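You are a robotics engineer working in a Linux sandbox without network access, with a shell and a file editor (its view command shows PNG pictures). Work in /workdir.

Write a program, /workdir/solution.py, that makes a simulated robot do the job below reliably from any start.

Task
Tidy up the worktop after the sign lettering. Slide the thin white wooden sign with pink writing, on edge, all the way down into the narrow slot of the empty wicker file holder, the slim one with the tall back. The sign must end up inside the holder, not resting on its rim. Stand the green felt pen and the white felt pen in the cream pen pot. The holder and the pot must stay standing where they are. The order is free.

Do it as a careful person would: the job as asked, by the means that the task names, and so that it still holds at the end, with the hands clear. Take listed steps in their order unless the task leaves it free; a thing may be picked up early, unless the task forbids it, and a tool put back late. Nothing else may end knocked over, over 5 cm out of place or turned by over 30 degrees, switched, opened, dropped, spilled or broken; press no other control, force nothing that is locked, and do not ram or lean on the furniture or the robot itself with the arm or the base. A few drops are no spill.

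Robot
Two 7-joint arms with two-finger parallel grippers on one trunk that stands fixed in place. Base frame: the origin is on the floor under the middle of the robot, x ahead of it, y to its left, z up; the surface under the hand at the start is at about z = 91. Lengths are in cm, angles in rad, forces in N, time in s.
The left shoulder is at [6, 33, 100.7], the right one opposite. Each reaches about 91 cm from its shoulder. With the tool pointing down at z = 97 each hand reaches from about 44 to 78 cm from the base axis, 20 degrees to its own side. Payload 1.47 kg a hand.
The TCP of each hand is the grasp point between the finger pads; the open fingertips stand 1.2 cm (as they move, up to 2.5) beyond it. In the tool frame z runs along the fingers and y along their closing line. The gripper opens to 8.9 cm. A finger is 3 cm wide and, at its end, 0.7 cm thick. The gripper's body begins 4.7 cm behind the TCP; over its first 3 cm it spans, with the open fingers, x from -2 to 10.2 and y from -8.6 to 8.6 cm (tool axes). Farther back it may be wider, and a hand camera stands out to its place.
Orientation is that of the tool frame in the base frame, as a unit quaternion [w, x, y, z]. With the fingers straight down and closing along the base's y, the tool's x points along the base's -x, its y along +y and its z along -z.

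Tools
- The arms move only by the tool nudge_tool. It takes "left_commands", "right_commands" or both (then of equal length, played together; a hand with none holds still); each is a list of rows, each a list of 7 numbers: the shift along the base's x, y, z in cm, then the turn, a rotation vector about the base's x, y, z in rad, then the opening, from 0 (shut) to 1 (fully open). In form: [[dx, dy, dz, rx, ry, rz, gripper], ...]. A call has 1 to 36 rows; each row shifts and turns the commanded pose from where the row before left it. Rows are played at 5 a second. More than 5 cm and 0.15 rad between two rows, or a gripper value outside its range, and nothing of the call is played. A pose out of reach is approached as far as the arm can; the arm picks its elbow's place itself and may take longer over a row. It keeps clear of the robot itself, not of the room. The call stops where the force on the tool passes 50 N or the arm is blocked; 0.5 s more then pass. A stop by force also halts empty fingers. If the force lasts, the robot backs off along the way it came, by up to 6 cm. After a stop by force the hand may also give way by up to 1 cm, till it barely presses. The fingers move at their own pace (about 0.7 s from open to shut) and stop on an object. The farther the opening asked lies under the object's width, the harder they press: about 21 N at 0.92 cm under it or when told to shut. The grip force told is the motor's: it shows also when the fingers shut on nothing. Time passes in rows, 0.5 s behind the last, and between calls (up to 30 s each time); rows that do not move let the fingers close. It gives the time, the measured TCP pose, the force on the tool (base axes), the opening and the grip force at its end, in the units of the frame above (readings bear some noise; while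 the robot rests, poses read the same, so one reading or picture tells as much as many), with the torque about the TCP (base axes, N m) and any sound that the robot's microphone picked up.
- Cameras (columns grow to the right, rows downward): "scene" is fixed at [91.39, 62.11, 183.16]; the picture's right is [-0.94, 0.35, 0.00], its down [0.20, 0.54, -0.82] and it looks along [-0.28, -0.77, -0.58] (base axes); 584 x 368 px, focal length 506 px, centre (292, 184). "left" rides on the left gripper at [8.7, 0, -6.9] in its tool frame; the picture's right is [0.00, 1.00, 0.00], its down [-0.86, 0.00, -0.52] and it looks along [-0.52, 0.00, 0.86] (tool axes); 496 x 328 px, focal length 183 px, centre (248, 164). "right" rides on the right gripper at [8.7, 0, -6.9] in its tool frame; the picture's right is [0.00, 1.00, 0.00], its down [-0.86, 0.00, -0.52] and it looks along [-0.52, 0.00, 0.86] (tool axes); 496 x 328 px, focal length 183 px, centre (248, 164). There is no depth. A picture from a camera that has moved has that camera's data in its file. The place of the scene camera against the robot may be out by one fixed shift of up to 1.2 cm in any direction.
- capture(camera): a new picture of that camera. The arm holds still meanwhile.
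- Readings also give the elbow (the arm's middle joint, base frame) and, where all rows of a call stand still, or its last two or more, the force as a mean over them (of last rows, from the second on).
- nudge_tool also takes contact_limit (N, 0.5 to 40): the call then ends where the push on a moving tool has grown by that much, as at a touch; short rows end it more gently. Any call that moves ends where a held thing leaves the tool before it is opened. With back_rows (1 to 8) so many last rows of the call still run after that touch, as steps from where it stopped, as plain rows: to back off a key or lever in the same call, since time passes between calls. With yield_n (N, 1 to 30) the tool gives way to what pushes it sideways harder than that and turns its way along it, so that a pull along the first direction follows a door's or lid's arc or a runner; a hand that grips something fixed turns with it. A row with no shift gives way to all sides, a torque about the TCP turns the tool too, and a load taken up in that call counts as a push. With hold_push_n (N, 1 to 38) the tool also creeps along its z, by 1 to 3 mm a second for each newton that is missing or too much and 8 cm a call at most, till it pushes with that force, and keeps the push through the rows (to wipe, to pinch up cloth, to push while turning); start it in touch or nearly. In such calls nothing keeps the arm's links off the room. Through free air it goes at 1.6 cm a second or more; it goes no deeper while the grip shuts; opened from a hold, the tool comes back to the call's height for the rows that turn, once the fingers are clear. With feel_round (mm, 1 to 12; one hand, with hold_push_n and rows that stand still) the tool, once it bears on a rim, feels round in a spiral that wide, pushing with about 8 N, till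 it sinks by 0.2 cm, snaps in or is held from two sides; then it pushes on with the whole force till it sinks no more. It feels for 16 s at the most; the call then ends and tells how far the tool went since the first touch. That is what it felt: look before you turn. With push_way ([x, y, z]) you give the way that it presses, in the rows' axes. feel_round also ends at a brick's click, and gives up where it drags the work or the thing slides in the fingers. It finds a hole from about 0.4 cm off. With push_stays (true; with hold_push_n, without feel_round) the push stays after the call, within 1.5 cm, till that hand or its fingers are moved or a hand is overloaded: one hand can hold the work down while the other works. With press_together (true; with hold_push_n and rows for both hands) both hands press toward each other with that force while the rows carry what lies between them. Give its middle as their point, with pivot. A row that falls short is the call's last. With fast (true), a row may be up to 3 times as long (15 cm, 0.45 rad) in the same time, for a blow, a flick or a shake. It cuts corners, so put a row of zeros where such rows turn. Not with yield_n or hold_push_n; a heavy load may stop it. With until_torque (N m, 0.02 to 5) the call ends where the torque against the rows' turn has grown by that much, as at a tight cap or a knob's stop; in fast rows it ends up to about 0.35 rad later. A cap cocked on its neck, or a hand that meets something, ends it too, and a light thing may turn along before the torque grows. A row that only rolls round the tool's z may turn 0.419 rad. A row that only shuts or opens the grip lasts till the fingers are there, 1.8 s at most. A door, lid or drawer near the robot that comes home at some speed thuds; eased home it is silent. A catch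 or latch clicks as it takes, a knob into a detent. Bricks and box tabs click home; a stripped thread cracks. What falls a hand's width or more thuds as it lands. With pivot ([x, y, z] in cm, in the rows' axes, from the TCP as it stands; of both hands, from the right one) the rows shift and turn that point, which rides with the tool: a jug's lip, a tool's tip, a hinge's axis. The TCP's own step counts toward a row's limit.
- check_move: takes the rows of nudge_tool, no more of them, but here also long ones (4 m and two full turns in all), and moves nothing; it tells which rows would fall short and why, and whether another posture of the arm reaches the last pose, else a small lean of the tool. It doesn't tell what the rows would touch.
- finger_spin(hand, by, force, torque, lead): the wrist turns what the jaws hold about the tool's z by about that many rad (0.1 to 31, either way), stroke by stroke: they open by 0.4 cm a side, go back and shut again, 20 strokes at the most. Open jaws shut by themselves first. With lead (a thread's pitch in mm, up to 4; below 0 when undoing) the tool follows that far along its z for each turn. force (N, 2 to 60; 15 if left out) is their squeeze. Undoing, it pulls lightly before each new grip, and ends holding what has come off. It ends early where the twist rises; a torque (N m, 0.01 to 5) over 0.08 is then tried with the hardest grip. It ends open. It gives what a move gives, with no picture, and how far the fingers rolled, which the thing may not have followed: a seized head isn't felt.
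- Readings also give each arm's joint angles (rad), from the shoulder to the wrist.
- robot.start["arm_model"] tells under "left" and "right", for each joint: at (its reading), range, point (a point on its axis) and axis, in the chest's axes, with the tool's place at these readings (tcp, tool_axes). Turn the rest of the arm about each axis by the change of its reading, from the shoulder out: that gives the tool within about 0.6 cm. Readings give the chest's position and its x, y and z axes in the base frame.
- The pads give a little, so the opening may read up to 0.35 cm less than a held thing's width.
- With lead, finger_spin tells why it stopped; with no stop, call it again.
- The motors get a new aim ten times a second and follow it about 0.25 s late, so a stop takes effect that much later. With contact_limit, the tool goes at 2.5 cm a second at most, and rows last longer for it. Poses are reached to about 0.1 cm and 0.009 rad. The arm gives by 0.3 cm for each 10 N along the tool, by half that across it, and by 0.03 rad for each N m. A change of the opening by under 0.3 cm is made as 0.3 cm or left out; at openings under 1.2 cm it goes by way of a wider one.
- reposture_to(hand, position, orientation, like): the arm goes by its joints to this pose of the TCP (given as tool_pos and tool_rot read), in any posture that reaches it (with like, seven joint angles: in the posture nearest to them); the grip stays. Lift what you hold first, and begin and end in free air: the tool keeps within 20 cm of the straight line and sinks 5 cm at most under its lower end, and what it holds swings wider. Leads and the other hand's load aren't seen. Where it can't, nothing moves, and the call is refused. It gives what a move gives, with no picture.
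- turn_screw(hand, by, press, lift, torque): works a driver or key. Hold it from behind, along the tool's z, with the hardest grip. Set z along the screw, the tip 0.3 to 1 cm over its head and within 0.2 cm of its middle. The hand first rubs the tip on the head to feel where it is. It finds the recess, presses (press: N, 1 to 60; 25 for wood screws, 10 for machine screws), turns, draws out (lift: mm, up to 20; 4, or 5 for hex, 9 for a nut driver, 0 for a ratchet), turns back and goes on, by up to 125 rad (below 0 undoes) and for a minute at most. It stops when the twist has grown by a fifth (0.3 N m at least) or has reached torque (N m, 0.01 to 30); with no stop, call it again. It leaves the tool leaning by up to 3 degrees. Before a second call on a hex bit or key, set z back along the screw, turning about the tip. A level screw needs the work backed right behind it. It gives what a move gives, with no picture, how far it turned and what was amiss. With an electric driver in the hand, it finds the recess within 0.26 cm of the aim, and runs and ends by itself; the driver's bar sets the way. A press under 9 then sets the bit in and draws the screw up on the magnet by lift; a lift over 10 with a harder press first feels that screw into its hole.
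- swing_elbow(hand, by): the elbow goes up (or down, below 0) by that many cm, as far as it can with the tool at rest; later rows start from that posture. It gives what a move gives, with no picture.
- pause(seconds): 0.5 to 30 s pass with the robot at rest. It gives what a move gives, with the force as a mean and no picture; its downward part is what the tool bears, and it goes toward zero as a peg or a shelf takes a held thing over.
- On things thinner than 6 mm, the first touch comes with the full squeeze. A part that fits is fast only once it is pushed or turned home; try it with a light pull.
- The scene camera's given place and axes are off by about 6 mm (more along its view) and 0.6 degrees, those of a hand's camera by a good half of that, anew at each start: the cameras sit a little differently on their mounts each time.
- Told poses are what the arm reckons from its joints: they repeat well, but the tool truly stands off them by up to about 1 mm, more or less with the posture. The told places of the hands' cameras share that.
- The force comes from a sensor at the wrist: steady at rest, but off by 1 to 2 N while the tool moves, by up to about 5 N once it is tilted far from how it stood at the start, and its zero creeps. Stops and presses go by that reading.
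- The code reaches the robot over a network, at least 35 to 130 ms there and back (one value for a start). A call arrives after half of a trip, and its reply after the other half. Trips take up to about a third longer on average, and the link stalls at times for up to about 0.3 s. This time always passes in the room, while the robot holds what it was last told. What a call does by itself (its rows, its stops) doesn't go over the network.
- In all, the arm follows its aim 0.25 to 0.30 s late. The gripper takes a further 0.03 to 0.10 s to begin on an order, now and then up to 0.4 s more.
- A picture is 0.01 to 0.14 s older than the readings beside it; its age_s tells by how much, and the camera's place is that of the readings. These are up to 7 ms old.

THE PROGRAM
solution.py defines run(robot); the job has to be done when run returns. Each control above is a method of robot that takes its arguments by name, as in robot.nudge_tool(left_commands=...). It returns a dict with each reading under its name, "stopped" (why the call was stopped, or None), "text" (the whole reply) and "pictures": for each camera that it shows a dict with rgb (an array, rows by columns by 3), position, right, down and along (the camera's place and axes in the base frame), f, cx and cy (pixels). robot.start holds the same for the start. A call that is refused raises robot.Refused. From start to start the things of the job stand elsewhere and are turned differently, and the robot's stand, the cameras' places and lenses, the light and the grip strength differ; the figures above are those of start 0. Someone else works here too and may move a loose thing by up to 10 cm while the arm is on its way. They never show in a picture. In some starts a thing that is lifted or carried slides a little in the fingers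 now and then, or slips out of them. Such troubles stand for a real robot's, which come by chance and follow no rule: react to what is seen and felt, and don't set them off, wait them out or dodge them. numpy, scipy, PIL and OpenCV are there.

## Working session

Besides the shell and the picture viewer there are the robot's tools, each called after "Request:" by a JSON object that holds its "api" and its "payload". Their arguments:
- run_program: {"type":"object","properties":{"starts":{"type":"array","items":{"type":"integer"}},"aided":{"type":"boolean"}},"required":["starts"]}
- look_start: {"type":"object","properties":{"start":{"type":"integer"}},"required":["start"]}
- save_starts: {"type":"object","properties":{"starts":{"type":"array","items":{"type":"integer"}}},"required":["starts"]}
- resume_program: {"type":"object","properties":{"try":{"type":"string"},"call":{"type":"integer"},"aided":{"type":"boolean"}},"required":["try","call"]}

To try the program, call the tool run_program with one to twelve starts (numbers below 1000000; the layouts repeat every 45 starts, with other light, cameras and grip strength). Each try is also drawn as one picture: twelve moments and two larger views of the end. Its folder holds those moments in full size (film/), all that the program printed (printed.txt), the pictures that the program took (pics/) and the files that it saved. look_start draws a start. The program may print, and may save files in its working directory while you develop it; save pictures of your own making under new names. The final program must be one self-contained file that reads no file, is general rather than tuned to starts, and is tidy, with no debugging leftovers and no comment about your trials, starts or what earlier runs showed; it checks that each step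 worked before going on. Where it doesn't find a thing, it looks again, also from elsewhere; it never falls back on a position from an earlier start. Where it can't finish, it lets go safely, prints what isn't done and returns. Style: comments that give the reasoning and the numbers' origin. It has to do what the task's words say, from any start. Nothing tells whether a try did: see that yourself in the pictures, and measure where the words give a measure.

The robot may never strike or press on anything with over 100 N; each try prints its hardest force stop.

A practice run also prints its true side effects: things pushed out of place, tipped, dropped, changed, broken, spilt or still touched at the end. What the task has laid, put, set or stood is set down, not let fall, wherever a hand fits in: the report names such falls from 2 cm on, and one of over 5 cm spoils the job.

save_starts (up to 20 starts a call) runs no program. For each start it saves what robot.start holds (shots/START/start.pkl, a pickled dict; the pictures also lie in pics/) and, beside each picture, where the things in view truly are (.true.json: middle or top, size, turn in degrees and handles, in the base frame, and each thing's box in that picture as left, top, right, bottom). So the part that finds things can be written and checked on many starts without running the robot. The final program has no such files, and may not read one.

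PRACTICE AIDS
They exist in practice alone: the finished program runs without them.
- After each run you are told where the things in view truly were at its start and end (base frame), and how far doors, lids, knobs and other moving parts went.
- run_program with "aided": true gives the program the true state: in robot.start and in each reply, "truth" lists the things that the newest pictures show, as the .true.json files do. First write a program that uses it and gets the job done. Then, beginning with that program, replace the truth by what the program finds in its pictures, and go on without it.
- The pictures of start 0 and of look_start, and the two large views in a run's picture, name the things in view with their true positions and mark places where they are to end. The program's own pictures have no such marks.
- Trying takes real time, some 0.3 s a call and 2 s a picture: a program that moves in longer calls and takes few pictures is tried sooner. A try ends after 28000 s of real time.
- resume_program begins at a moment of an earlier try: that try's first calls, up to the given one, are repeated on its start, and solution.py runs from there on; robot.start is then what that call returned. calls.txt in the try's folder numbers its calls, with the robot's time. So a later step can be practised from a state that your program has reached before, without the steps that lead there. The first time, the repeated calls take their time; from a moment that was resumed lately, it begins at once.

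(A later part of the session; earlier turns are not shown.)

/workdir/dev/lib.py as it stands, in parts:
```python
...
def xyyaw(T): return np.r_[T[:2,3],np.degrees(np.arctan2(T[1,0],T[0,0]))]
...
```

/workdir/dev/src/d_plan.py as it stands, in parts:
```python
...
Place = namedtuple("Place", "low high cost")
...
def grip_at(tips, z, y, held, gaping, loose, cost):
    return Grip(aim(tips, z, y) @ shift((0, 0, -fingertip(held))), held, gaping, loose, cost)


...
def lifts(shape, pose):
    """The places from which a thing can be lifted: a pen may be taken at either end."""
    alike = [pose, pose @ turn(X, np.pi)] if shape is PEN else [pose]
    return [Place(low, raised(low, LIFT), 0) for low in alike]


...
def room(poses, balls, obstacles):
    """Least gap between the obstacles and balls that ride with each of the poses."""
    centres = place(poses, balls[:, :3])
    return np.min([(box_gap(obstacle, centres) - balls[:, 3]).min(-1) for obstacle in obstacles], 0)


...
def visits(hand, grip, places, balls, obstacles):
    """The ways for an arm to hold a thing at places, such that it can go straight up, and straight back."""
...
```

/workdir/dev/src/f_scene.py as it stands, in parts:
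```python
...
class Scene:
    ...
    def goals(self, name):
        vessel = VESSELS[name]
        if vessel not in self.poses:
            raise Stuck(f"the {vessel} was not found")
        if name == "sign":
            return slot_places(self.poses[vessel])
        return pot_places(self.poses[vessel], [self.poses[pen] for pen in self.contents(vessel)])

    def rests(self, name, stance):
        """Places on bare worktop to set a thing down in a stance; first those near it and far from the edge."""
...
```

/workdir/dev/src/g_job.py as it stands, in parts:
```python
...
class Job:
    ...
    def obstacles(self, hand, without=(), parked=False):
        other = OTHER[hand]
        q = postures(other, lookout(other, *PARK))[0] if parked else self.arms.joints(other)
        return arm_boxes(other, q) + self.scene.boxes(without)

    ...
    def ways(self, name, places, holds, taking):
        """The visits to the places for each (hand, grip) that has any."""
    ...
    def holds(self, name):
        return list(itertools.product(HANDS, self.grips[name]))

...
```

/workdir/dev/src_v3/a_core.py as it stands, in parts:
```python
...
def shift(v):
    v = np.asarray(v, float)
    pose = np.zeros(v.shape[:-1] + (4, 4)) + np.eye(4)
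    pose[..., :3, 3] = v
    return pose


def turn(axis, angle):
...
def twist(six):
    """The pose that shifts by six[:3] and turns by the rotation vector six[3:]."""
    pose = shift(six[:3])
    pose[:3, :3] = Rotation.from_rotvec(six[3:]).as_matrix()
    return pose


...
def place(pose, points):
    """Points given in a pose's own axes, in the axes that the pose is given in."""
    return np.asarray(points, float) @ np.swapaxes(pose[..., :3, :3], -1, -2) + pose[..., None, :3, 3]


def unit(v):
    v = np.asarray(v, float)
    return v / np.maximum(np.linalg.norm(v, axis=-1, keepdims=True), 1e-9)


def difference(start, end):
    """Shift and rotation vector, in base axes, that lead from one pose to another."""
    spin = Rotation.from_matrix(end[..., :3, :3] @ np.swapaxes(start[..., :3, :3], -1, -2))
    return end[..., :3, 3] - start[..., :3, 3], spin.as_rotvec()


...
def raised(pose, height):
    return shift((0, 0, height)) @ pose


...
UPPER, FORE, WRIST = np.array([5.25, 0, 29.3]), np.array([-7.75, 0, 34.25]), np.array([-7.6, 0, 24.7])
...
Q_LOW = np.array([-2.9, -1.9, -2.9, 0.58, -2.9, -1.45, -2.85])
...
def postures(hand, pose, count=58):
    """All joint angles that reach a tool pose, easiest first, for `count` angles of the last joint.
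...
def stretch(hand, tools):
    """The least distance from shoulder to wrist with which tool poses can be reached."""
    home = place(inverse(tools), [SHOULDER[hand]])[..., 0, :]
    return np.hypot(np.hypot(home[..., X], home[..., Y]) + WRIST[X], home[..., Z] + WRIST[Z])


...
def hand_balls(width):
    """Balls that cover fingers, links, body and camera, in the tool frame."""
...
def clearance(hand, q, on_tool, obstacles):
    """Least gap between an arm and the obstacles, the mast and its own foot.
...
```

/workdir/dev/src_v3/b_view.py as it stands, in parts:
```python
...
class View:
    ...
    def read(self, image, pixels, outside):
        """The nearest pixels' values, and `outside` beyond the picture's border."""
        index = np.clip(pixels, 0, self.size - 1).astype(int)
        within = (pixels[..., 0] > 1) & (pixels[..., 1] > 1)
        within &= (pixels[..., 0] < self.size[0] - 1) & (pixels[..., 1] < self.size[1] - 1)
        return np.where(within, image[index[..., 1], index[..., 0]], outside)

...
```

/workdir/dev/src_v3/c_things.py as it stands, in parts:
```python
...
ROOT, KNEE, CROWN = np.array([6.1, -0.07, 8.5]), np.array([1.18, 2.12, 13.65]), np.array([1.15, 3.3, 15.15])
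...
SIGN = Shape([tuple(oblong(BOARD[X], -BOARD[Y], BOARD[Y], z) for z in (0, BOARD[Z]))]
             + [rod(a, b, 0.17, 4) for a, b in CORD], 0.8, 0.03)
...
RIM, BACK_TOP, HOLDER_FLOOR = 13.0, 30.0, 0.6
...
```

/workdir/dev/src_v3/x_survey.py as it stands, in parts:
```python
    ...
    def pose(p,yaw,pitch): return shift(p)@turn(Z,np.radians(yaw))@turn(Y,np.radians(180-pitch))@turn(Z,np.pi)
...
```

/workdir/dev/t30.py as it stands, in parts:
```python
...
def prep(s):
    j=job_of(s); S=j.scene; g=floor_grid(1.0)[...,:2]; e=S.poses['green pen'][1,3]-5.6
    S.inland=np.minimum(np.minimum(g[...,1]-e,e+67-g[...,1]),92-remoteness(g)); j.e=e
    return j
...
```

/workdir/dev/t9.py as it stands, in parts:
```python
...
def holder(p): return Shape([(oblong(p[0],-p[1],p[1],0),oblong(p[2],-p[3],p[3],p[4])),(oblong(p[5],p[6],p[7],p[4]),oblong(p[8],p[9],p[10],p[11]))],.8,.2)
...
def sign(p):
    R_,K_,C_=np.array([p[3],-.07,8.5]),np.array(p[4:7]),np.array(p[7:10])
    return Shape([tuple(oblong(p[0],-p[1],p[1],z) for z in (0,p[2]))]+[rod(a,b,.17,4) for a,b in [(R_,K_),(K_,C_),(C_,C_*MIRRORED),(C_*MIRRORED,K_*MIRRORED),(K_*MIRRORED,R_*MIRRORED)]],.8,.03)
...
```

```bash
cd /workdir; wc -l /tmp/cs.txt /tmp/cp.txt; tr '\n' ';' < /tmp/cs.txt; echo; echo; tr '\n' ';' < /tmp/cp.txt
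```

```text
  90 /tmp/cs.txt
  90 /tmp/cp.txt
 180 total
0 OK  k2 d54 gap12.0 put5 0s;1 OK  k1 d59 gap2.9 put2 0s;2 BAD k1 d78 gap11.5 drag6 drag6 drag6 drag6 8s;3 OK  k1 d63 gap1.7 put4 0s;4 OK  k1 d62 gap2.5 rest2 put7 2s;5 OK  k1 d31 gap26.9 put7 0s;6 BAD k1 d76 gap13.3 drag6 drag6 drag6 drag6 9s;7 OK  k1 d67 gap0.7 drag18 put3 1s;8 OK  k2 d48 gap10.1 put5 0s;9 OK  k1 d59 gap4.6 put4 0s;10 OK  k1 d68 gap1.2 drag12 put6 2s;11 BAD k1 d57 gap10.6 drag12 drag6 drag6 drag6 8s;12 OK  k1 d32 gap13.3 put6 0s;13 OK  k2 d45 gap11.4 put5 0s;14 OK  k1 d59 gap11.0 put2 1s;15 OK  k1 d61 gap13.8 put2 1s;16 OK  k2 d31 gap5.5 put8 0s;17 OK  k1 d35 gap2.3 put2 1s;18 OK  k1 d51 gap4.2 put3 0s;19 OK  k1 d31 gap6.8 put2 1s;20 OK  k1 d64 gap2.8 drag18 put2 2s;21 OK  k1 d43 gap11.7 put2 1s;22 OK  k1 d46 gap1.3 drag18 put2 3s;23 OK  k1 d63 gap7.8 drag12 put2 2s;24 OK  k1 d50 gap8.5 put2 1s;25 OK  k1 d52 gap16.2 put2 1s;26 OK  k2 d61 gap4.6 rest2 put4 2s;27 OK  k2 d62 gap4.5 put5 0s;28 OK  k2 d43 gap5.6 put5 0s;29 OK  k1 d61 gap10.8 put2 1s;30 OK  k1 d40 gap7.6 put3 1s;31 OK  k2 d57 gap5.9 put5 0s;32 OK  k1 d31 gap10.8 put2 1s;33 OK  k1 d52 gap8.4 put3 1s;34 OK  k1 d66 gap20.7 put2 1s;35 OK  k1 d63 gap5.3 put2 1s;36 OK  k2 d66 gap-0.1 put7 0s;37 OK  k1 d39 gap10.6 put3 1s;38 OK  k2 d49 gap11.8 put5 0s;39 OK  k2 d52 gap3.9 put5 0s;40 OK  k1 d67 gap10.0 put3 0s;41 OK  k2 d61 gap0.8 put5 0s;42 OK  k2 d65 gap4.8 put5 0s;43 OK  k1 d57 gap8.5 put2 1s;44 OK  k1 d59 gap9.1 put3 0s;45 OK  k1 d65 gap9.6 put4 0s;46 OK  k2 d39 gap26.2 put7 0s;47 BAD k1 d85 gap18.5 drag12 drag6 drag6 drag6 8s;48 OK  k1 d60 gap0.6 put2 1s;49 OK  k1 d82 gap2.8 drag18 drag18 rest3 put6 2s;50 OK  k1 d57 gap3.7 put2 1s;51 BAD k1 d76 gap8.8 drag6 drag6 drag6 drag6 9s;52 OK  k1 d60 gap5.0 put8 0s;53 OK  k1 d28 gap17.3 put4 1s;54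 OK  k1 d69 gap13.7 drag12 put6 3s;55 OK  k2 d60 gap2.5 put5 0s;56 BAD k1 d60 gap10.3 drag12 drag6 drag6 drag6 8s;57 OK  k1 d38 gap12.0 put3 1s;58 OK  k2 d56 gap1.0 drag12 put5 2s;59 OK  k1 d59 gap11.0 put3 1s;60 OK  k2 d61 gap4.5 drag12 rest2 put1 8s;61 OK  k2 d37 gap7.9 put5 0s;62 OK  k2 d42 gap8.1 put6 0s;63 OK  k1 d53 gap1.9 drag12 put3 2s;64 OK  k1 d33 gap6.2 put3 1s;65 OK  k2 d59 gap9.8 put5 0s;66 OK  k1 d54 gap5.9 put2 1s;67 OK  k1 d56 gap0.2 drag18 put3 2s;68 OK  k2 d69 gap-0.2 drag18 put5 1s;69 OK  k1 d44 gap14.8 put3 1s;70 OK  k1 d45 gap10.3 put2 1s;71 OK  k2 d63 gap1.6 rest2 put4 2s;72 OK  k2 d61 gap2.1 put6 0s;73 OK  k1 d39 gap-0.2 put3 1s;74 OK  k2 d67 gap5.7 rest5 put1 7s;75 OK  k2 d47 gap5.8 drag6 rest3 put4 5s;76 OK  k2 d57 gap6.8 rest2 put2 5s;77 OK  k1 d36 gap5.3 put2 1s;78 OK  k1 d41 gap3.0 put3 1s;79 OK  k1 d68 gap13.9 put2 1s;80 OK  k1 d67 gap11.5 put1 1s;81 OK  k2 d62 gap1.2 put5 0s;82 OK  k1 d34 gap11.4 put4 0s;83 OK  k1 d46 gap1.2 drag12 put4 3s;84 OK  k1 d53 gap0.1 drag12 put3 2s;85 OK  k2 d67 gap9.2 rest3 put4 3s;86 OK  k1 d54 gap3.7 put6 0s;87 OK  k1 d74 gap2.4 drag18 put5 2s;88 OK  k1 d57 gap2.1 put3 1s;89 OK  k2 d59 gap2.0 put4 0s;

0 OK  k0 d49 gap4.4 put3 3s;1 OK  k0 d66 gap4.3 put5 2s;2 OK  k0 d57 gap3.6 put3 2s;3 OK  k0 d50 gap7.8 put2 4s;4 OK  k0 d83 gap3.9 put9 0s;5 OK  k0 d64 gap10.2 put2 3s;6 BAD k0 d87 gap-0.3  3s;7 OK  k0 d65 gap12.2 put4 2s;8 OK  k0 d70 gap4.7 put5 1s;9 OK  k0 d76 gap1.1 put4 0s;10 OK  k0 d73 gap-0.3 put2 2s;11 OK  k0 d59 gap2.3 put5 3s;12 OK  k0 d68 gap5.7 put2 2s;13 OK  k0 d50 gap1.8 put3 2s;14 OK  k0 d53 gap13.0 put3 4s;15 OK  k0 d71 gap10.5 put2 1s;16 OK  k0 d59 gap3.8 put13 0s;17 OK  k0 d65 gap5.4 put2 1s;18 OK  k0 d54 gap2.1 put5 2s;19 OK  k0 d64 gap8.3 put2 3s;20 OK  k0 d65 gap3.7 put6 1s;21 OK  k0 d39 gap-0.3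 put3 2s;22 OK  k0 d61 gap10.6 put2 1s;23 OK  k0 d53 gap15.7 put2 6s;24 OK  k0 d72 gap8.4 put3 1s;25 OK  k0 d46 gap6.9 put4 2s;26 OK  k0 d52 gap17.2 put5 1s;27 BAD k0 d80 gap-0.4  2s;28 OK  k0 d71 gap2.4 drag12 put7 2s;29 OK  k0 d59 gap4.4 put6 2s;30 OK  k0 d52 gap4.1 put3 3s;31 OK  k0 d81 gap0.8 put7 0s;32 OK  k0 d54 gap9.3 put2 4s;33 OK  k0 d62 gap14.8 put4 2s;34 OK  k0 d53 gap24.1 put2 3s;35 OK  k0 d59 gap13.1 put2 2s;36 OK  k0 d57 gap8.9 put2 6s;37 OK  k0 d70 gap5.0 put3 2s;38 OK  k0 d75 gap6.7 put6 1s;39 BAD k0 d71 gap-0.1  2s;40 OK  k0 d66 gap8.6 put2 3s;41 OK  k0 d44 gap9.1 put2 6s;42 OK  k0 d56 gap4.0 put6 1s;43 OK  k0 d58 gap5.1 put3 2s;44 OK  k0 d64 gap3.7 put5 1s;45 OK  k0 d46 gap1.9 put4 3s;46 OK  k0 d84 gap4.3 put9 0s;47 OK  k0 d63 gap9.7 put3 1s;48 OK  k0 d65 gap6.3 put3 4s;49 OK  k0 d69 gap-0.3 put4 3s;50 OK  k0 d64 gap3.9 put2 4s;51 OK  k0 d75 gap1.9 put4 1s;52 OK  k0 d73 gap6.5 put3 1s;53 OK  k0 d50 gap16.5 put3 2s;54 OK  k0 d66 gap6.9 put3 2s;55 OK  k0 d52 gap2.3 put2 2s;56 OK  k0 d68 gap3.0 put6 0s;57 BAD k0 d79 gap0.7  2s;58 OK  k0 d72 gap2.5 put3 1s;59 OK  k0 d79 gap1.3 put4 1s;60 BAD k0 d81 gap4.3  2s;61 OK  k0 d57 gap3.5 put3 2s;62 OK  k0 d68 gap4.1 drag18 put2 5s;63 OK  k0 d73 gap13.2 put5 2s;64 BAD k0 d80 gap4.9  3s;65 OK  k0 d59 gap7.8 put2 3s;66 OK  k0 d41 gap2.8 put2 2s;67 BAD k0 d72 gap4.3  2s;68 OK  k0 d68 gap10.1 put2 3s;69 OK  k0 d63 gap16.4 put3 1s;70 OK  k0 d41 gap11.8 put4 2s;71 OK  k0 d72 gap1.2 put5 1s;72 OK  k0 d76 gap-0.1 put8 1s;73 BAD k0 d80 gap3.2  1s;74 OK  k0 d62 gap2.0 put7 2s;75 OK  k0 d53 gap0.7 put3 3s;76 BAD k0 d93 gap7.0  1s;77 OK  k0 d52 gap5.8 put3 3s;78 OK  k0 d65 gap9.4 put4 1s;79 OK  k0 d52 gap15.4 put2 3s;80 OK  k0 d72 gap-0.1 put3 2s;81 OK  k0 d63 gap6.1 put3 5s;82 BAD k0 d95 gap6.9  4s;83 OK  k0 d67 gap6.8 put7 0s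;84 BAD k0 d79 gap5.1  2s;85 OK  k0 d56 gap13.8 put2 3s;86 OK  k0 d46 gap5.4 put3 6s;87 OK  k0 d63 gap6.7 put6 1s;88 OK  k0 d63 gap1.7 put3 1s;89 OK  k0 d71 gap0.6 put5 1s;
```

```bash
cd /workdir; cat > dev/t31.py <<'E'
exec(open('/workdir/dev/t30.py').read().split("if __name__")[0])
for s in map(int,sys.argv[1:]):
    j=prep(s); S=j.scene
    for pen in ('green pen','white pen'):
        G=S.goals(pen); S.poses[pen]=min(G,key=lambda p:p.cost).low; S.stowed.add(pen)
    print(s,'holder',xyyaw(S.poses['holder']),'sign',xyyaw(S.poses['sign']),'pot',S.poses['pot'][:2,3],'edge',j.e)
    puts=j.ways('sign',S.goals('sign'),j.holds('sign'),False)
    for (h,g),v in puts.items(): b=min(v,key=lambda v:v.cost); print('  ',h,g.held,g.pose[:3,2],g.pose[:3,1],len(v),round(b.cost,1),'tool z',(b.place.low@g.pose)[:3,2])
    R=S.rests('sign',np.eye(4)); print('  rests',len(R), sum(bool(j.ways('sign',lifts(SIGN,r.low),puts,True)) for r in R))
E
python dev/t31.py 2 6 11
```

```text
Traceback (most recent call last):
  File "/workdir/dev/t31.py", line 1, in <module>
    exec(open('/workdir/dev/t30.py').read().split("if __name__")[0])
    ~~~~^^^^^^^^^^^^^^^^^^^^^^^^^^^^^^^^^^^^^^^^^^^^^^^^^^^^^^^^^^^^
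  File "<string>", line 1
    exec(open('/workdir/dev/t13.py').read().split("
                                                  ^
SyntaxError: unterminated string literal (detected at line 1)
```

```bash
cd /workdir; sed -i '1s/.*/exec(open("\/workdir\/dev\/t30.py").read().split("\\nif __name__")[0])/' dev/t31.py; python dev/t31.py 2 6 11
```

```text
2 holder [ 53.9  27.4 -78. ] sign [ 80.5   30.41 123.  ] pot [69.8 -0.3] edge -21.6
   left 2.7 [ 0.   -0.98  0.17] [1. 0. 0.] 24 3.2 tool z [0.03 0.98 0.17]
   left 2.7 [ 0.   -1.   -0.04] [1. 0. 0.] 35 0.7 tool z [ 0.03  1.   -0.04]
   left 2.7 [ 0.   -0.97 -0.26] [1. 0. 0.] 35 1.1 tool z [ 0.03  0.97 -0.26]
   left 2.7 [ 0.   -0.89 -0.46] [1. 0. 0.] 35 0.8 tool z [ 0.39 -0.8  -0.46]
   left 2.7 [ 0.   -0.77 -0.64] [1. 0. 0.] 35 0.9 tool z [ 0.34 -0.69 -0.64]
   left 2.7 [ 0.   -0.61 -0.79] [1. 0. 0.] 35 0.9 tool z [ 0.02  0.61 -0.79]
   left 2.7 [ 0.   -0.42 -0.91] [1. 0. 0.] 35 0.8 tool z [ 0.01  0.42 -0.91]
   left 2.7 [ 0.   -0.22 -0.98] [1. 0. 0.] 34 0.6 tool z [ 0.09 -0.19 -0.98]
   left 2.7 [ 0.  0. -1.] [1. 0. 0.] 34 0.6 tool z [ 0.  0. -1.]
   left 2.7 [ 0.    0.22 -0.98] [1. 0. 0.] 35 0.7 tool z [ 0.09 -0.19 -0.98]
   left 2.7 [ 0.    0.42 -0.91] [1. 0. 0.] 58 0.2 tool z [ 0.19 -0.38 -0.91]
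   left 2.7 [ 0.    0.61 -0.79] [1. 0. 0.] 49 0.2 tool z [ 0.27 -0.55 -0.79]
   left 2.7 [ 0.    0.77 -0.64] [1. 0. 0.] 44 0.3 tool z [ 0.34 -0.69 -0.64]
   left 2.7 [ 0.    0.89 -0.46] [1. 0. 0.] 40 0.4 tool z [ 0.03  0.89 -0.46]
   left 2.7 [ 0.    0.97 -0.26] [1. 0. 0.] 39 3.5 tool z [ 0.03  0.97 -0.26]
   left 0.4 [-0.87 -0.31 -0.39] [ 0.    0.79 -0.62] 19 3.7 tool z [ 0.64  0.66 -0.39]
   left 0.4 [-0.71 -0.44 -0.56] [ 0.    0.79 -0.62] 30 1.3 tool z [ 0.72  0.41 -0.56]
   left 0.4 [-0.5  -0.54 -0.68] [ 0.    0.79 -0.62] 38 0.9 tool z [ 0.52  0.52 -0.68]
   left 0.4 [-0.26 -0.6  -0.76] [-0.    0.79 -0.62] 30 1.2 tool z [ 0.28  0.59 -0.76]
   left 0.4 [ 0.   -0.62 -0.79] [ 0.    0.79 -0.62] 32 1.1 tool z [ 0.02  0.62 -0.79]
   left 0.4 [ 0.26 -0.6  -0.76] [ 0.    0.79 -0.62] 35 2.0 tool z [ 0.49 -0.42 -0.76]
   left 0.4 [ 0.5  -0.54 -0.68] [ 0.    0.79 -0.62] 27 2.1 tool z [ 0.68 -0.26 -0.68]
   left 2.7 [ 0.   -0.98  0.17] [-1.  0.  0.] 24 3.5 tool z [0.03 0.98 0.17]
   left 2.7 [ 0.   -1.   -0.04] [-1.  0.  0.] 34 0.9 tool z [ 0.03  1.   -0.04]
   left 2.7 [ 0.   -0.97 -0.26] [-1.  0.  0.] 35 1.2 tool z [ 0.42 -0.87 -0.26]
   left 2.7 [ 0.   -0.89 -0.46] [-1.  0.  0.] 35 0.9 tool z [ 0.39 -0.8  -0.46]
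   left 2.7 [ 0.   -0.77 -0.64] [-1.  0.  0.] 35 0.9 tool z [ 0.34 -0.69 -0.64]
   left 2.7 [ 0.   -0.61 -0.79] [-1.  0.  0.] 33 0.9 tool z [ 0.27 -0.55 -0.79]
   left 2.7 [ 0.   -0.42 -0.91] [-1.  0.  0.] 34 0.7 tool z [ 0.19 -0.38 -0.91]
   left 2.7 [ 0.   -0.22 -0.98] [-1.  0.  0.] 34 0.5 tool z [ 0.09 -0.19 -0.98]
   left 2.7 [ 0.  0. -1.] [-1.  0.  0.] 37 0.2 tool z [ 0.  0. -1.]
   left 2.7 [ 0.    0.22 -0.98] [-1.  0.  0.] 34 0.5 tool z [-0.09  0.19 -0.98]
   left 2.7 [ 0.    0.42 -0.91] [-1.  0.  0.] 57 0.4 tool z [ 0.19 -0.38 -0.91]
   left 2.7 [ 0.    0.61 -0.79] [-1.  0.  0.] 48 0.2 tool z [ 0.02  0.61 -0.79]
   left 2.7 [ 0.    0.77 -0.64] [-1.  0.  0.] 42 0.4 tool z [ 0.03  0.77 -0.64]
   left 2.7 [ 0.    0.89 -0.46] [-1.  0.  0.] 39 1.1 tool z [ 0.03  0.89 -0.46]
   left 2.7 [ 0.    0.97 -0.26] [-1.  0.  0.] 15 5.1 tool z [ 0.08 -0.96 -0.26]
   left 0.4 [-0.5  -0.54 -0.68] [ 0.   -0.79  0.62] 30 1.3 tool z [ 0.21  0.7  -0.68]
   left 0.4 [-0.26 -0.6  -0.76] [ 0.   -0.79  0.62] 33 0.9 tool z [ 0.03 -0.65 -0.76]
   left 0.4 [ 0.   -0.62 -0.79] [ 0.   -0.79  0.62] 25 1.0 tool z [ 0.27 -0.56 -0.79]
   left 0.4 [ 0.26 -0.6  -0.76] [-0.   -0.79  0.62] 22 1.1 tool z [ 0.49 -0.42 -0.76]
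   left 0.4 [ 0.5  -0.54 -0.68] [ 0.   -0.79  0.62] 29 1.0 tool z [ 0.48 -0.55 -0.68]
   left 0.4 [ 0.71 -0.44 -0.56] [ 0.   -0.79  0.62] 27 1.8 tool z [ 0.83 -0.08 -0.56]
   left 0.4 [ 0.87 -0.31 -0.39] [ 0.   -0.79  0.62] 17 4.8 tool z [ 0.85 -0.34 -0.39]
   right 2.7 [ 0.   -0.98  0.17] [1. 0. 0.] 10 3.1 tool z [0.03 0.98 0.17]
   right 2.7 [ 0.   -1.   -0.04] [1. 0. 0.] 15 0.7 tool z [ 0.03  1.   -0.04]
   right 2.7 [ 0.   -0.97 -0.26] [1. 0. 0.] 15 1.3 tool z [ 0.03  0.97 -0.26]
   right 2.7 [ 0.   -0.89 -0.46] [1. 0. 0.] 15 0.9 tool z [ 0.03  0.89 -0.46]
   right 2.7 [ 0.   -0.77 -0.64] [1. 0. 0.] 15 1.1 tool z [ 0.03  0.77 -0.64]
   right 2.7 [ 0.   -0.61 -0.79] [1. 0. 0.] 5 4.2 tool z [ 0.07  0.6  -0.79]
   right 2.7 [ 0.    0.77 -0.64] [1. 0. 0.] 7 2.2 tool z [ 0.09  0.76 -0.64]
   right 2.7 [ 0.    0.89 -0.46] [1. 0. 0.] 15 0.3 tool z [ 0.03  0.89 -0.46]
   right 2.7 [ 0.    0.97 -0.26] [1. 0. 0.] 15 3.5 tool z [-0.08  0.96 -0.26]
   right 0.4 [-0.87 -0.31 -0.39] [ 0.    0.79 -0.62] 13 4.1 tool z [ 0.64  0.66 -0.39]
   right 0.4 [-0.71 -0.44 -0.56] [ 0.    0.79 -0.62] 29 1.4 tool z [ 0.72  0.41 -0.56]
   right 0.4 [-0.5  -0.54 -0.68] [ 0.    0.79 -0.62] 30 1.0 tool z [ 0.52  0.52 -0.68]
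   right 0.4 [-0.26 -0.6  -0.76] [-0.    0.79 -0.62] 15 1.1 tool z [ 0.28  0.59 -0.76]
   right 0.4 [ 0.   -0.62 -0.79] [ 0.    0.79 -0.62] 5 3.1 tool z [ 0.08  0.61 -0.79]
   right 2.7 [ 0.   -0.98  0.17] [-1.  0.  0.] 10 3.5 tool z [0.03 0.98 0.17]
   right 2.7 [ 0.   -1.   -0.04] [-1.  0.  0.] 15 0.9 tool z [ 0.03  1.   -0.04]
   right 2.7 [ 0.   -0.97 -0.26] [-1.  0.  0.] 15 1.3 tool z [ 0.03  0.97 -0.26]
   right 2.7 [ 0.   -0.89 -0.46] [-1.  0.  0.] 15 0.9 tool z [ 0.03  0.89 -0.46]
   right 2.7 [ 0.   -0.77 -0.64] [-1.  0.  0.] 15 0.9 tool z [ 0.03  0.77 -0.64]
   right 2.7 [ 0.   -0.61 -0.79] [-1.  0.  0.] 5 3.3 tool z [ 0.07  0.6  -0.79]
   right 2.7 [ 0.    0.77 -0.64] [-1.  0.  0.] 7 3.2 tool z [ 0.09  0.76 -0.64]
   right 2.7 [ 0.    0.89 -0.46] [-1.  0.  0.] 15 1.2 tool z [ 0.03  0.89 -0.46]
   right 2.7 [ 0.    0.97 -0.26] [-1.  0.  0.] 5 5.3 tool z [-0.08  0.96 -0.26]
   right 0.4 [-0.5  -0.54 -0.68] [ 0.   -0.79  0.62] 26 1.1 tool z [ 0.52  0.52 -0.68]
   right 0.4 [-0.26 -0.6  -0.76] [ 0.   -0.79  0.62] 15 1.3 tool z [ 0.28  0.59 -0.76]
   right 0.4 [ 0.   -0.62 -0.79] [ 0.   -0.79  0.62] 5 3.2 tool z [ 0.08  0.61 -0.79]
   right 0.4 [ 0.87 -0.31 -0.39] [ 0.   -0.79  0.62] 3 4.9 tool z [ 0.92 -0.01 -0.39]
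  rests 167 67
6 holder [ 53.   13.2 -42. ] sign [ 78.97  24.96 125.  ] pot [82. -3.] edge -21.6
   left 2.7 [ 0.   -0.98  0.17] [1. 0. 0.] 2 6.6 tool z [ 0.65 -0.74  0.17]
   left 2.7 [ 0.   -1.   -0.04] [1. 0. 0.] 2 4.4 tool z [ 0.66 -0.75 -0.04]
   left 2.7 [ 0.   -0.97 -0.26] [1. 0. 0.] 13 3.6 tool z [ 0.63 -0.73 -0.26]
   left 2.7 [ 0.   -0.89 -0.46] [1. 0. 0.] 17 1.8 tool z [ 0.78 -0.42 -0.46]
   left 2.7 [ 0.   -0.77 -0.64] [1. 0. 0.] 20 1.7 tool z [ 0.68 -0.36 -0.64]
   left 2.7 [ 0.   -0.61 -0.79] [1. 0. 0.] 16 2.1 tool z [ 0.54 -0.29 -0.79]
   left 2.7 [ 0.   -0.42 -0.91] [1. 0. 0.] 14 2.1 tool z [ 0.28 -0.32 -0.91]
   left 2.7 [ 0.   -0.22 -0.98] [1. 0. 0.] 22 2.2 tool z [ 0.19 -0.1  -0.98]
   left 2.7 [ 0.  0. -1.] [1. 0. 0.] 33 1.7 tool z [ 0.  0. -1.]
   left 2.7 [ 0.    0.22 -0.98] [1. 0. 0.] 40 0.8 tool z [ 0.19 -0.1  -0.98]
   left 2.7 [ 0.    0.42 -0.91] [1. 0. 0.] 30 0.2 tool z [ 0.37 -0.2  -0.91]
   left 2.7 [ 0.    0.61 -0.79] [1. 0. 0.] 30 0.1 tool z [ 0.54 -0.29 -0.79]
   left 2.7 [ 0.    0.77 -0.64] [1. 0. 0.] 23 0.5 tool z [ 0.68 -0.36 -0.64]
   left 2.7 [ 0.    0.89 -0.46] [1. 0. 0.] 16 1.2 tool z [ 0.78 -0.42 -0.46]
   left 2.7 [ 0.    0.97 -0.26] [1. 0. 0.] 16 3.7 tool z [ 0.63 -0.73 -0.26]
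   left 0.4 [-0.87 -0.31 -0.39] [ 0.    0.79 -0.62] 8 3.8 tool z [ 0.45  0.8  -0.39]
   left 0.4 [-0.71 -0.44 -0.56] [ 0.    0.79 -0.62] 20 1.2 tool z [ 0.34  0.76 -0.56]
   left 0.4 [-0.5  -0.54 -0.68] [ 0.    0.79 -0.62] 15 1.6 tool z [ 0.24 -0.69 -0.68]
   left 0.4 [-0.26 -0.6  -0.76] [-0.    0.79 -0.62] 15 1.3 tool z [ 0.41 -0.51 -0.76]
   left 0.4 [ 0.   -0.62 -0.79] [ 0.    0.79 -0.62] 24 1.6 tool z [ 0.55 -0.29 -0.79]
   left 0.4 [ 0.26 -0.6  -0.76] [ 0.    0.79 -0.62] 27 1.4 tool z [ 0.65 -0.05 -0.76]
   left 0.4 [ 0.5  -0.54 -0.68] [ 0.    0.79 -0.62] 28 1.1 tool z [ 0.71  0.19 -0.68]
   left 2.7 [ 0.   -1.   -0.04] [-1.  0.  0.] 3 4.7 tool z [ 0.66 -0.75 -0.04]
   left 2.7 [ 0.   -0.97 -0.26] [-1.  0.  0.] 11 3.7 tool z [ 0.63 -0.73 -0.26]
   left 2.7 [ 0.   -0.89 -0.46] [-1.  0.  0.] 18 2.0 tool z [ 0.78 -0.42 -0.46]
   left 2.7 [ 0.   -0.77 -0.64] [-1.  0.  0.] 19 1.9 tool z [ 0.68 -0.36 -0.64]
   left 2.7 [ 0.   -0.61 -0.79] [-1.  0.  0.] 20 1.1 tool z [ 0.54 -0.29 -0.79]
   left 2.7 [ 0.   -0.42 -0.91] [-1.  0.  0.] 20 0.6 tool z [ 0.37 -0.2  -0.91]
   left 2.7 [ 0.   -0.22 -0.98] [-1.  0.  0.] 25 0.4 tool z [ 0.19 -0.1  -0.98]
   left 2.7 [ 0.  0. -1.] [-1.  0.  0.] 34 1.2 tool z [ 0.  0. -1.]
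   left 2.7 [ 0.    0.22 -0.98] [-1.  0.  0.] 41 1.4 tool z [ 0.12 -0.18 -0.98]
   left 2.7 [ 0.    0.42 -0.91] [-1.  0.  0.] 23 0.5 tool z [ 0.24 -0.35 -0.91]
   left 2.7 [ 0.    0.61 -0.79] [-1.  0.  0.] 24 1.2 tool z [ 0.34 -0.5  -0.79]
   left 2.7 [ 0.    0.77 -0.64] [-1.  0.  0.] 23 1.8 tool z [ 0.68 -0.36 -0.64]
   left 2.7 [ 0.    0.89 -0.46] [-1.  0.  0.] 17 1.7 tool z [ 0.78 -0.42 -0.46]
   left 2.7 [ 0.    0.97 -0.26] [-1.  0.  0.] 10 6.2 tool z [ 0.63 -0.73 -0.26]
   left 0.4 [-0.5  -0.54 -0.68] [ 0.   -0.79  0.62] 10 3.0 tool z [ 0.18  0.71 -0.68]
   left 0.4 [-0.26 -0.6  -0.76] [ 0.   -0.79  0.62] 10 1.1 tool z [ 0.41 -0.51 -0.76]
   left 0.4 [ 0.   -0.62 -0.79] [ 0.   -0.79  0.62] 15 1.4 tool z [ 0.55 -0.29 -0.79]
   left 0.4 [ 0.26 -0.6  -0.76] [-0.   -0.79  0.62] 20 1.6 tool z [ 0.65 -0.05 -0.76]
   left 0.4 [ 0.5  -0.54 -0.68] [ 0.   -0.79  0.62] 28 1.3 tool z [ 0.71  0.19 -0.68]
   left 0.4 [ 0.71 -0.44 -0.56] [ 0.   -0.79  0.62] 24 1.6 tool z [ 0.72  0.42 -0.56]
   left 0.4 [ 0.87 -0.31 -0.39] [ 0.   -0.79  0.62] 18 4.4 tool z [ 0.75  0.53 -0.39]
   right 2.7 [ 0.   -0.98  0.17] [1. 0. 0.] 5 3.0 tool z [-0.55  0.82  0.17]
   right 2.7 [ 0.   -1.   -0.04] [1. 0. 0.] 10 0.6 tool z [-0.56  0.83 -0.04]
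   right 2.7 [ 0.   -0.97 -0.26] [1. 0. 0.] 22 1.3 tool z [-0.54  0.8  -0.26]
   right 2.7 [ 0.   -0.89 -0.46] [1. 0. 0.] 23 1.1 tool z [ 0.78 -0.42 -0.46]
   right 2.7 [ 0.   -0.77 -0.64] [1. 0. 0.] 15 1.6 tool z [ 0.68 -0.36 -0.64]
   right 2.7 [ 0.   -0.61 -0.79] [1. 0. 0.] 5 3.2 tool z [ 0.56 -0.24 -0.79]
   right 2.7 [ 0.    0.77 -0.64] [1. 0. 0.] 14 1.1 tool z [ 0.68 -0.36 -0.64]
   right 2.7 [ 0.    0.89 -0.46] [1. 0. 0.] 24 0.6 tool z [ 0.78 -0.42 -0.46]
   right 2.7 [ 0.    0.97 -0.26] [1. 0. 0.] 29 3.4 tool z [-0.54  0.8  -0.26]
   right 0.4 [-0.87 -0.31 -0.39] [ 0.    0.79 -0.62] 15 3.6 tool z [ 0.13  0.91 -0.39]
   right 0.4 [-0.71 -0.44 -0.56] [ 0.    0.79 -0.62] 28 1.3 tool z [ 0.34  0.76 -0.56]
   right 0.4 [-0.5  -0.54 -0.68] [ 0.    0.79 -0.62] 20 0.9 tool z [ 0.12  0.72 -0.68]
   right 0.4 [-0.26 -0.6  -0.76] [-0.    0.79 -0.62] 15 1.0 tool z [-0.12  0.64 -0.76]
   right 0.4 [ 0.   -0.62 -0.79] [ 0.    0.79 -0.62] 5 4.1 tool z [ 0.57 -0.24 -0.79]
   right 0.4 [ 0.26 -0.6  -0.76] [ 0.    0.79 -0.62] 4 4.9 tool z [ 0.65  0.   -0.76]
   right 0.4 [ 0.5  -0.54 -0.68] [ 0.    0.79 -0.62] 5 3.8 tool z [ 0.71 -0.16 -0.68]
   right 2.7 [ 0.   -0.98  0.17] [-1.  0.  0.] 5 3.1 tool z [-0.55  0.82  0.17]
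   right 2.7 [ 0.   -1.   -0.04] [-1.  0.  0.] 10 0.6 tool z [-0.56  0.83 -0.04]
   right 2.7 [ 0.   -0.97 -0.26] [-1.  0.  0.] 23 1.3 tool z [-0.54  0.8  -0.26]
   right 2.7 [ 0.   -0.89 -0.46] [-1.  0.  0.] 25 1.3 tool z [ 0.78 -0.42 -0.46]
   right 2.7 [ 0.   -0.77 -0.64] [-1.  0.  0.] 15 1.6 tool z [ 0.68 -0.36 -0.64]
   right 2.7 [ 0.   -0.61 -0.79] [-1.  0.  0.] 5 3.0 tool z [ 0.56 -0.24 -0.79]
   right 2.7 [ 0.    0.77 -0.64] [-1.  0.  0.] 15 1.3 tool z [ 0.68 -0.36 -0.64]
   right 2.7 [ 0.    0.89 -0.46] [-1.  0.  0.] 24 1.4 tool z [ 0.78 -0.42 -0.46]
   right 2.7 [ 0.    0.97 -0.26] [-1.  0.  0.] 9 6.0 tool z [ 0.79 -0.55 -0.26]
   right 0.4 [-0.5  -0.54 -0.68] [ 0.   -0.79  0.62] 10 2.4 tool z [ 0.12  0.72 -0.68]
   right 0.4 [-0.26 -0.6  -0.76] [ 0.   -0.79  0.62] 6 2.8 tool z [-0.12  0.64 -0.76]
   right 0.4 [ 0.   -0.62 -0.79] [ 0.   -0.79  0.62] 5 2.9 tool z [ 0.57 -0.24 -0.79]
   right 0.4 [ 0.26 -0.6  -0.76] [-0.   -0.79  0.62] 15 1.2 tool z [ 0.65 -0.05 -0.76]
   right 0.4 [ 0.5  -0.54 -0.68] [ 0.   -0.79  0.62] 24 1.0 tool z [ 0.71  0.19 -0.68]
   right 0.4 [ 0.71 -0.44 -0.56] [ 0.   -0.79  0.62] 20 1.2 tool z [ 0.72  0.42 -0.56]
   right 0.4 [ 0.87 -0.31 -0.39] [ 0.   -0.79  0.62] 13 4.0 tool z [ 0.89  0.23 -0.39]
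  rests 138 47
11 holder [90.2  17.05 54.4 ] sign [  65.19   25.4  -147.  ] pot [68.1 -7.3] edge -21.6
  rests 88 0
```

```bash
cd /workdir; cat > dev/t32.py <<'E'
exec(open("/workdir/dev/t30.py").read().split("\nif __name__")[0])
j=prep(11); S=j.scene; holder=S.poses['holder']
for pen in ('green pen','white pen'):
    G=S.goals(pen); S.poses[pen]=min(G,key=lambda p:p.cost).low; S.stowed.add(pen)
for skew,extra,tl,th,dx in[(19,5,0,0,0),(19,5,0,6,0),(19,5,0,12,0),(14,5,0,12,0),(14,5,4,12,0),(14,5,8,8,0),(14,5,8,14,0),(10,5,12,12,0),(14,5,0,0,.7),(14,5,0,8,.5),(7,5,0,0,1.7),(7,5,0,8,1.5),(7,5,8,14,.5)]:
    P=[]
    for flip,way,side in itertools.product((1,-1),(1,-1),(1,-1)):
        low=holder@shift((side*dx,-.55,.6))@turn(Y,side*np.radians(tl))@turn(Z,np.radians(90*flip+way*skew))
        low=holder@shift((side*dx,-.55,.6))@turn(Z,np.radians(90*flip+way*skew))@turn(X,side*flip*np.radians(tl))
        high=holder@shift((side*dx,-1.25,RIM+1.2))@turn(Z,np.radians(90*flip+way*(skew+extra)))@turn(X,side*flip*np.radians(th))
        P.append(Place(low,high,0))
    puts=j.ways('sign',P,j.holds('sign'),False)
    print((skew,extra,tl,th,dx),sorted([(round(float(min(x.cost for x in v)+g.cost),1),g.held,round(float(np.degrees(np.arctan2(g.pose[1,2],-g.pose[2,2]))))) for (h,g),v in puts.items()])[:5])
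print(Q_LOW[3],np.linalg.norm(UPPER)+np.linalg.norm(FORE))
E
python dev/t32.py
```

```text
(19, 5, 0, 0, 0) []
(19, 5, 0, 6, 0) []
(19, 5, 0, 12, 0) []
(14, 5, 0, 12, 0) []
(14, 5, 4, 12, 0) []
(14, 5, 8, 8, 0) []
(14, 5, 8, 14, 0) []
(10, 5, 12, 12, 0) []
(14, 5, 0, 0, 0.7) []
(14, 5, 0, 8, 0.5) []
(7, 5, 0, 0, 1.7) []
(7, 5, 0, 8, 1.5) []
(7, 5, 8, 14, 0.5) []
0.58 64.88251360404468
```

```bash
cd /workdir; cat > dev/t33.py <<'E'
exec(open("/workdir/dev/t30.py").read().split("\nif __name__")[0])
j=prep(11); S=j.scene; holder=S.poses['holder']; print(xyyaw(holder), holder[:3,1])
obs=j.obstacles('left',['sign'],True); R=[]
for g in j.grips['sign']:
  for flip,skew in itertools.product((1,-1),(-19,-7,7,19)):
    low=holder@shift((0,-.55,.6))@turn(Z,np.radians(90*flip+skew)); T=low@g.pose; H=raised(T,13.6)
    q=postures('left',T); B=hand_balls(g.loose)
    R.append((float(stretch('left',T)),float(stretch('left',H)),g.held,flip,skew,T[:3,2],float(room(T,B,obs)),len(q),clearance('left',q,B,obs).max() if len(q) else -9))
for r in sorted([r for r in R if r[6]>-1.5],key=lambda r:r[0])[:24:2]: print('%.1f %.1f'%r[:2],*r[2:6],'room %.1f n %d clr %.1f'%r[6:])
E
python dev/t33.py; ls -d runs/*start11 runs/*start56 runs/*start101 2>/dev/null
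```

```text
[90.2  17.05 54.4 ] [-0.81  0.58  0.  ]
60.3 63.8 0.4 1 19 [ 0.92  0.05 -0.39] room -1.3 n 42 clr -1.3
62.9 64.6 2.7 1 -19 [0.8  0.57 0.17] room -0.5 n 20 clr -2.0
63.2 65.8 2.7 1 -19 [ 0.81  0.58 -0.04] room -0.6 n 22 clr -0.6
63.8 67.2 2.7 1 -19 [ 0.79  0.56 -0.26] room -0.4 n 21 clr -0.4
63.9 68.4 0.4 1 19 [ 0.8   0.22 -0.56] room -1.4 n 7 clr -1.4
65.6 68.1 2.7 -1 -19 [ 0.81  0.58 -0.04] room -0.4 n 0 clr -9.0
65.6 69.9 2.7 1 -19 [ 0.72  0.51 -0.46] room -0.7 n 0 clr -9.0
66.3 71.4 0.4 1 7 [ 0.7   0.23 -0.68] room -0.2 n 0 clr -9.0
66.7 70.1 2.7 -1 -19 [ 0.79  0.56 -0.26] room -0.1 n 0 clr -9.0
67.8 69.4 2.7 1 -7 [0.67 0.72 0.17] room 0.6 n 0 clr -9.0
68.2 70.7 2.7 1 -7 [ 0.68  0.74 -0.04] room 1.5 n 0 clr -9.0
68.2 73.1 2.7 1 -19 [ 0.62  0.44 -0.64] room -0.7 n 0 clr -9.0
runs/017_start11
```

Request:
{"api": "look_start", "payload": {"start": 11}}

```text
t: 0.0
left_tool_pos: [35.89, 15.6, 123.66]
left_tool_rot: [0.0, 0.0, 1.0, 0.0]
left_contact_force: [0.0, 0.0, 0.0]
left_torque: [0.0, 0.0, 0.0]
left_opening: 8.88
left_grasp_force: 0.1
left_joint angles: [1.131, -0.323, -0.429, 1.532, -0.14, 1.901, -2.466]
left_elbow: [6.01, 38.2, 129.99]
right_tool_pos: [37.24, -12.08, 123.11]
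right_tool_rot: [0.0, 0.0, 1.0, 0.0]
right_contact_force: [0.0, 0.0, 0.0]
right_torque: [0.0, 0.0, 0.0]
right_opening: 8.88
right_grasp_force: 0.1
right_joint angles: [0.864, -0.201, -0.22, 1.471, -0.045, 1.866, -2.508]
right_elbow: [6.3, -34.39, 130.4]
chest position: [0.0, 0.0, 100.69]
chest axes: [[1.0, 0.0, 0.0], [0.0, 1.0, 0.0], [0.0, 0.0, 1.0]]
pictures: runs/024_start11/pics/000_scene.png, runs/024_start11/pics/000_right.png, runs/024_start11/pics/000_left.png
```

View /workdir/runs/024_start11/pics/000_scene.png

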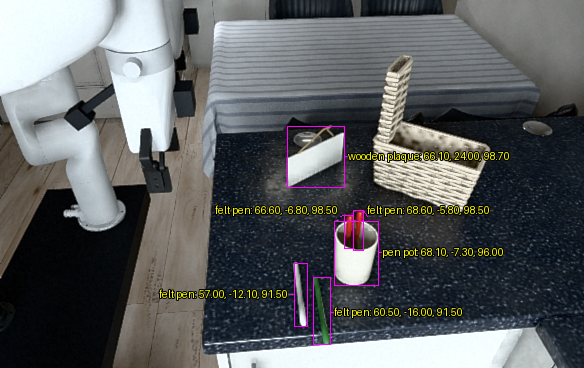

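```bash
cd /workdir; cat > dev/t34.py <<'E'
exec(open("/workdir/dev/t30.py").read().split("\nif __name__")[0])
j=prep(11); S=j.scene; holder=S.poses['holder']
for pen in ('green pen','white pen'):
    G=S.goals(pen); S.poses[pen]=min(G,key=lambda p:p.cost).low; S.stowed.add(pen)
up=unit((CROWN-KNEE)*(0,1,1)); across=np.array([1.,0,0]); knee=KNEE*(0,1,1)
for flip in(1,-1):
  for lean in np.radians([-90,-75,75,90]):
    z=np.sin(lean)*across-np.cos(lean)*up; j.grips['sign'].append(grip_at(knee+1.15*up+1.1*z,z,flip*np.cross(up,across),0.4,2,2,1.5))
pts=np.array([(x,y,z) for x in(-9,9) for y in(-.3,.3) for z in(0,4,8.5)])
def play(low,high):
    m=9
    for t in np.linspace(0,1,8):
        d,r=difference(low,high); P=shift(low[:3,3]+t*d)@twist(np.r_[0,0,0,t*r])@shift(-low[:3,3])@low
        p=place(P,pts); z=p[:,2].clip(0,13); ins=p[:,2]<13.3
        m=min(m,np.where(ins,3.6+z/13*1.2-abs(p[:,0]),9).min(),np.where(ins,9.85+z/13*1.1+p[:,1],9).min(),(np.where(p[:,2]>12,8.6,9.85)-p[:,1]).min())
    return m
P=[]
for flip,skew,dx,dy,(tl,th),ex in itertools.product((1,-1),(-19,-14,-7,0,7,14,19),(-2,-1,0,1,2),(-.55,),((0,0),(8,8),(-8,-8),(14,14),(-14,-14),(0,10),(0,-10)),(0,5)):
    low=shift((dx,dy,.6))@turn(Z,np.radians(90*flip+skew))@turn(X,np.radians(tl))
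    high=shift((dx,-1.25,RIM+1.2))@turn(Z,np.radians(90*flip+skew+np.sign(skew)*ex))@turn(X,np.radians(th))
    m=play(low,high)
    if m>0.2: P.append(((flip,skew,dx,tl,th,ex,round(float(m),1)),Place(holder@low,holder@high,0)))
print(len(P)); R=[]
obs=j.obstacles('left',['sign'],True)
for g in j.grips['sign']:
    B=hand_balls(g.loose)
    for k,p in P:
        if max(stretch('left',p.low@g.pose),stretch('left',p.high@g.pose))<64.8 and room(p.low@g.pose,B,obs)>.2:
            v=visits('left',g,[p],B,obs)
            if v: R.append((round(float(min(x.cost for x in v)),1),g.held,g.pose[:3,2].round(2).tolist(),k))
print(len(R))
for r in sorted(R)[:60:3]: print(r)
E
python dev/t34.py
```

```text
412
4
(1.9, 0.4, [-0.71, -0.44, -0.56], (1, 0, -1, -14, -14, 0, 0.3))
(3.8, 0.4, [-0.71, -0.44, -0.56], (1, 0, -2, -8, -8, 5, 0.3))
```

```bash
cd /workdir; python - <<'E'
s=open('dev/t34.py').read()
s=s.replace("np.radians([-90,-75,75,90])","np.radians([-52,-37,37,52,22,-22])")
s=s.replace("for z in(0,4,8.5)])","for z in(0,4,8.5)]+[(ROOT+(KNEE-ROOT)*t)*(m,1,1) for t in(.6,.7,.8,.9,1) for m in(1,-1)])")
s=s.replace("(-19,-14,-7,0,7,14,19),(-2,-1,0,1,2),(-.55,),((0,0),(8,8),(-8,-8),(14,14),(-14,-14),(0,10),(0,-10)),(0,5)","(-19,-14,-10,-5,0,5,10,14,19),(-2.6,-2,-1.3,-.6,0,.6,1.3,2,2.6),(-.55,-1),((0,0),(5,5),(-5,-5),(5,10),(-5,-10),(0,8),(0,-8)),(0,)")
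s=s.replace("(flip,skew,dx,tl,th,ex,","(flip,skew,dx,dy,tl,th,").replace("[:60:3]","[:40:2]")
open('dev/t34.py','w').write(s)
E
python dev/t34.py
```

```text
586
0
```

```bash
cd /workdir; cat > dev/t35.py <<'E'
exec(open("/workdir/dev/t34.py").read().split("\nP=[]")[0])
from scipy.optimize import differential_evolution
obs=j.obstacles('left',['sign'],True)
def g2(lean,flip):
    z=np.sin(lean)*across-np.cos(lean)*up; return grip_at(knee+1.15*up+1.1*z,z,flip*np.cross(up,across),0.4,2,1.2,1.5)
def g1(lean,flip):
    z=np.array([0,np.sin(lean),-np.cos(lean)]); side=np.cross(across,z); slant=up@side
    offset=1.06*slant*side if -up@z>abs(slant) else 1.5*np.sign(slant)*side+0.75*z
    return grip_at(knee+0.3*up+offset,z,flip*across,2.7,4.2,3.6,0)
def ev(p,fam,flip,gf,show=False):
    lean,skew,dx,dy,tl,th,ex,dxh=p; g=fam(np.radians(lean),gf); B=hand_balls(g.loose)
    low=shift((dx,dy,.6))@turn(Z,np.radians(90*flip+skew))@turn(X,np.radians(tl)); high=shift((dxh,-1.25,RIM+1))@turn(Z,np.radians(90*flip+skew+ex))@turn(X,np.radians(th))
    T=np.array([holder@low@g.pose,holder@high@g.pose]); m=[play(low,high)-.3,room(T,B,obs).min()-.2,64.5-stretch('left',T).max()]
    if min(m)>-1:
        q=postures('left',T[0]); m.append(clearance('left',q,B,obs).max()-.2 if len(q) else -.9)
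    else: m.append(0)
    if show: print(fam.__name__,flip,gf,np.round(p,1),np.round(m,2),T[0][:3,2])
    return -min(m)
for fam,flip,gf,L in((g2,1,1,(-70,-20)),(g2,1,-1,(-70,-20)),(g1,1,1,(-105,-50)),(g1,1,-1,(-105,-50))):
    r=differential_evolution(ev,[L,(-24,24),(-3,3),(-1.3,0),(-12,12),(-15,15),(-5,5),(-3,3)],args=(fam,flip,gf),maxiter=35,popsize=8,seed=0,polish=False); ev(r.x,fam,flip,gf,True)
E
python dev/t35.py
```

```text
g2 1 1 [-49.1  16.1  -0.2  -0.6  -3.4 -15.   -4.9  -0.3] [0.27 0.3  0.31 0.3 ] [ 0.86  0.16 -0.49]
g2 1 -1 [-38.2   7.4  -1.9  -0.8  -3.7 -14.9  -4.8  -2.9] [-0.16 -0.23  0.09 -0.23] [ 0.79  0.17 -0.59]
g1 1 1 [-76.5 -18.1   0.   -0.7  -4.9 -11.1  -2.6  -0.3] [0.21 0.25 0.79 0.25] [ 0.8   0.59 -0.15]
g1 1 -1 [-75.7 -18.   -0.   -0.7  -3.3 -10.2  -3.1  -0.5] [0.26 0.43 0.68 0.43] [ 0.79  0.58 -0.19]
```

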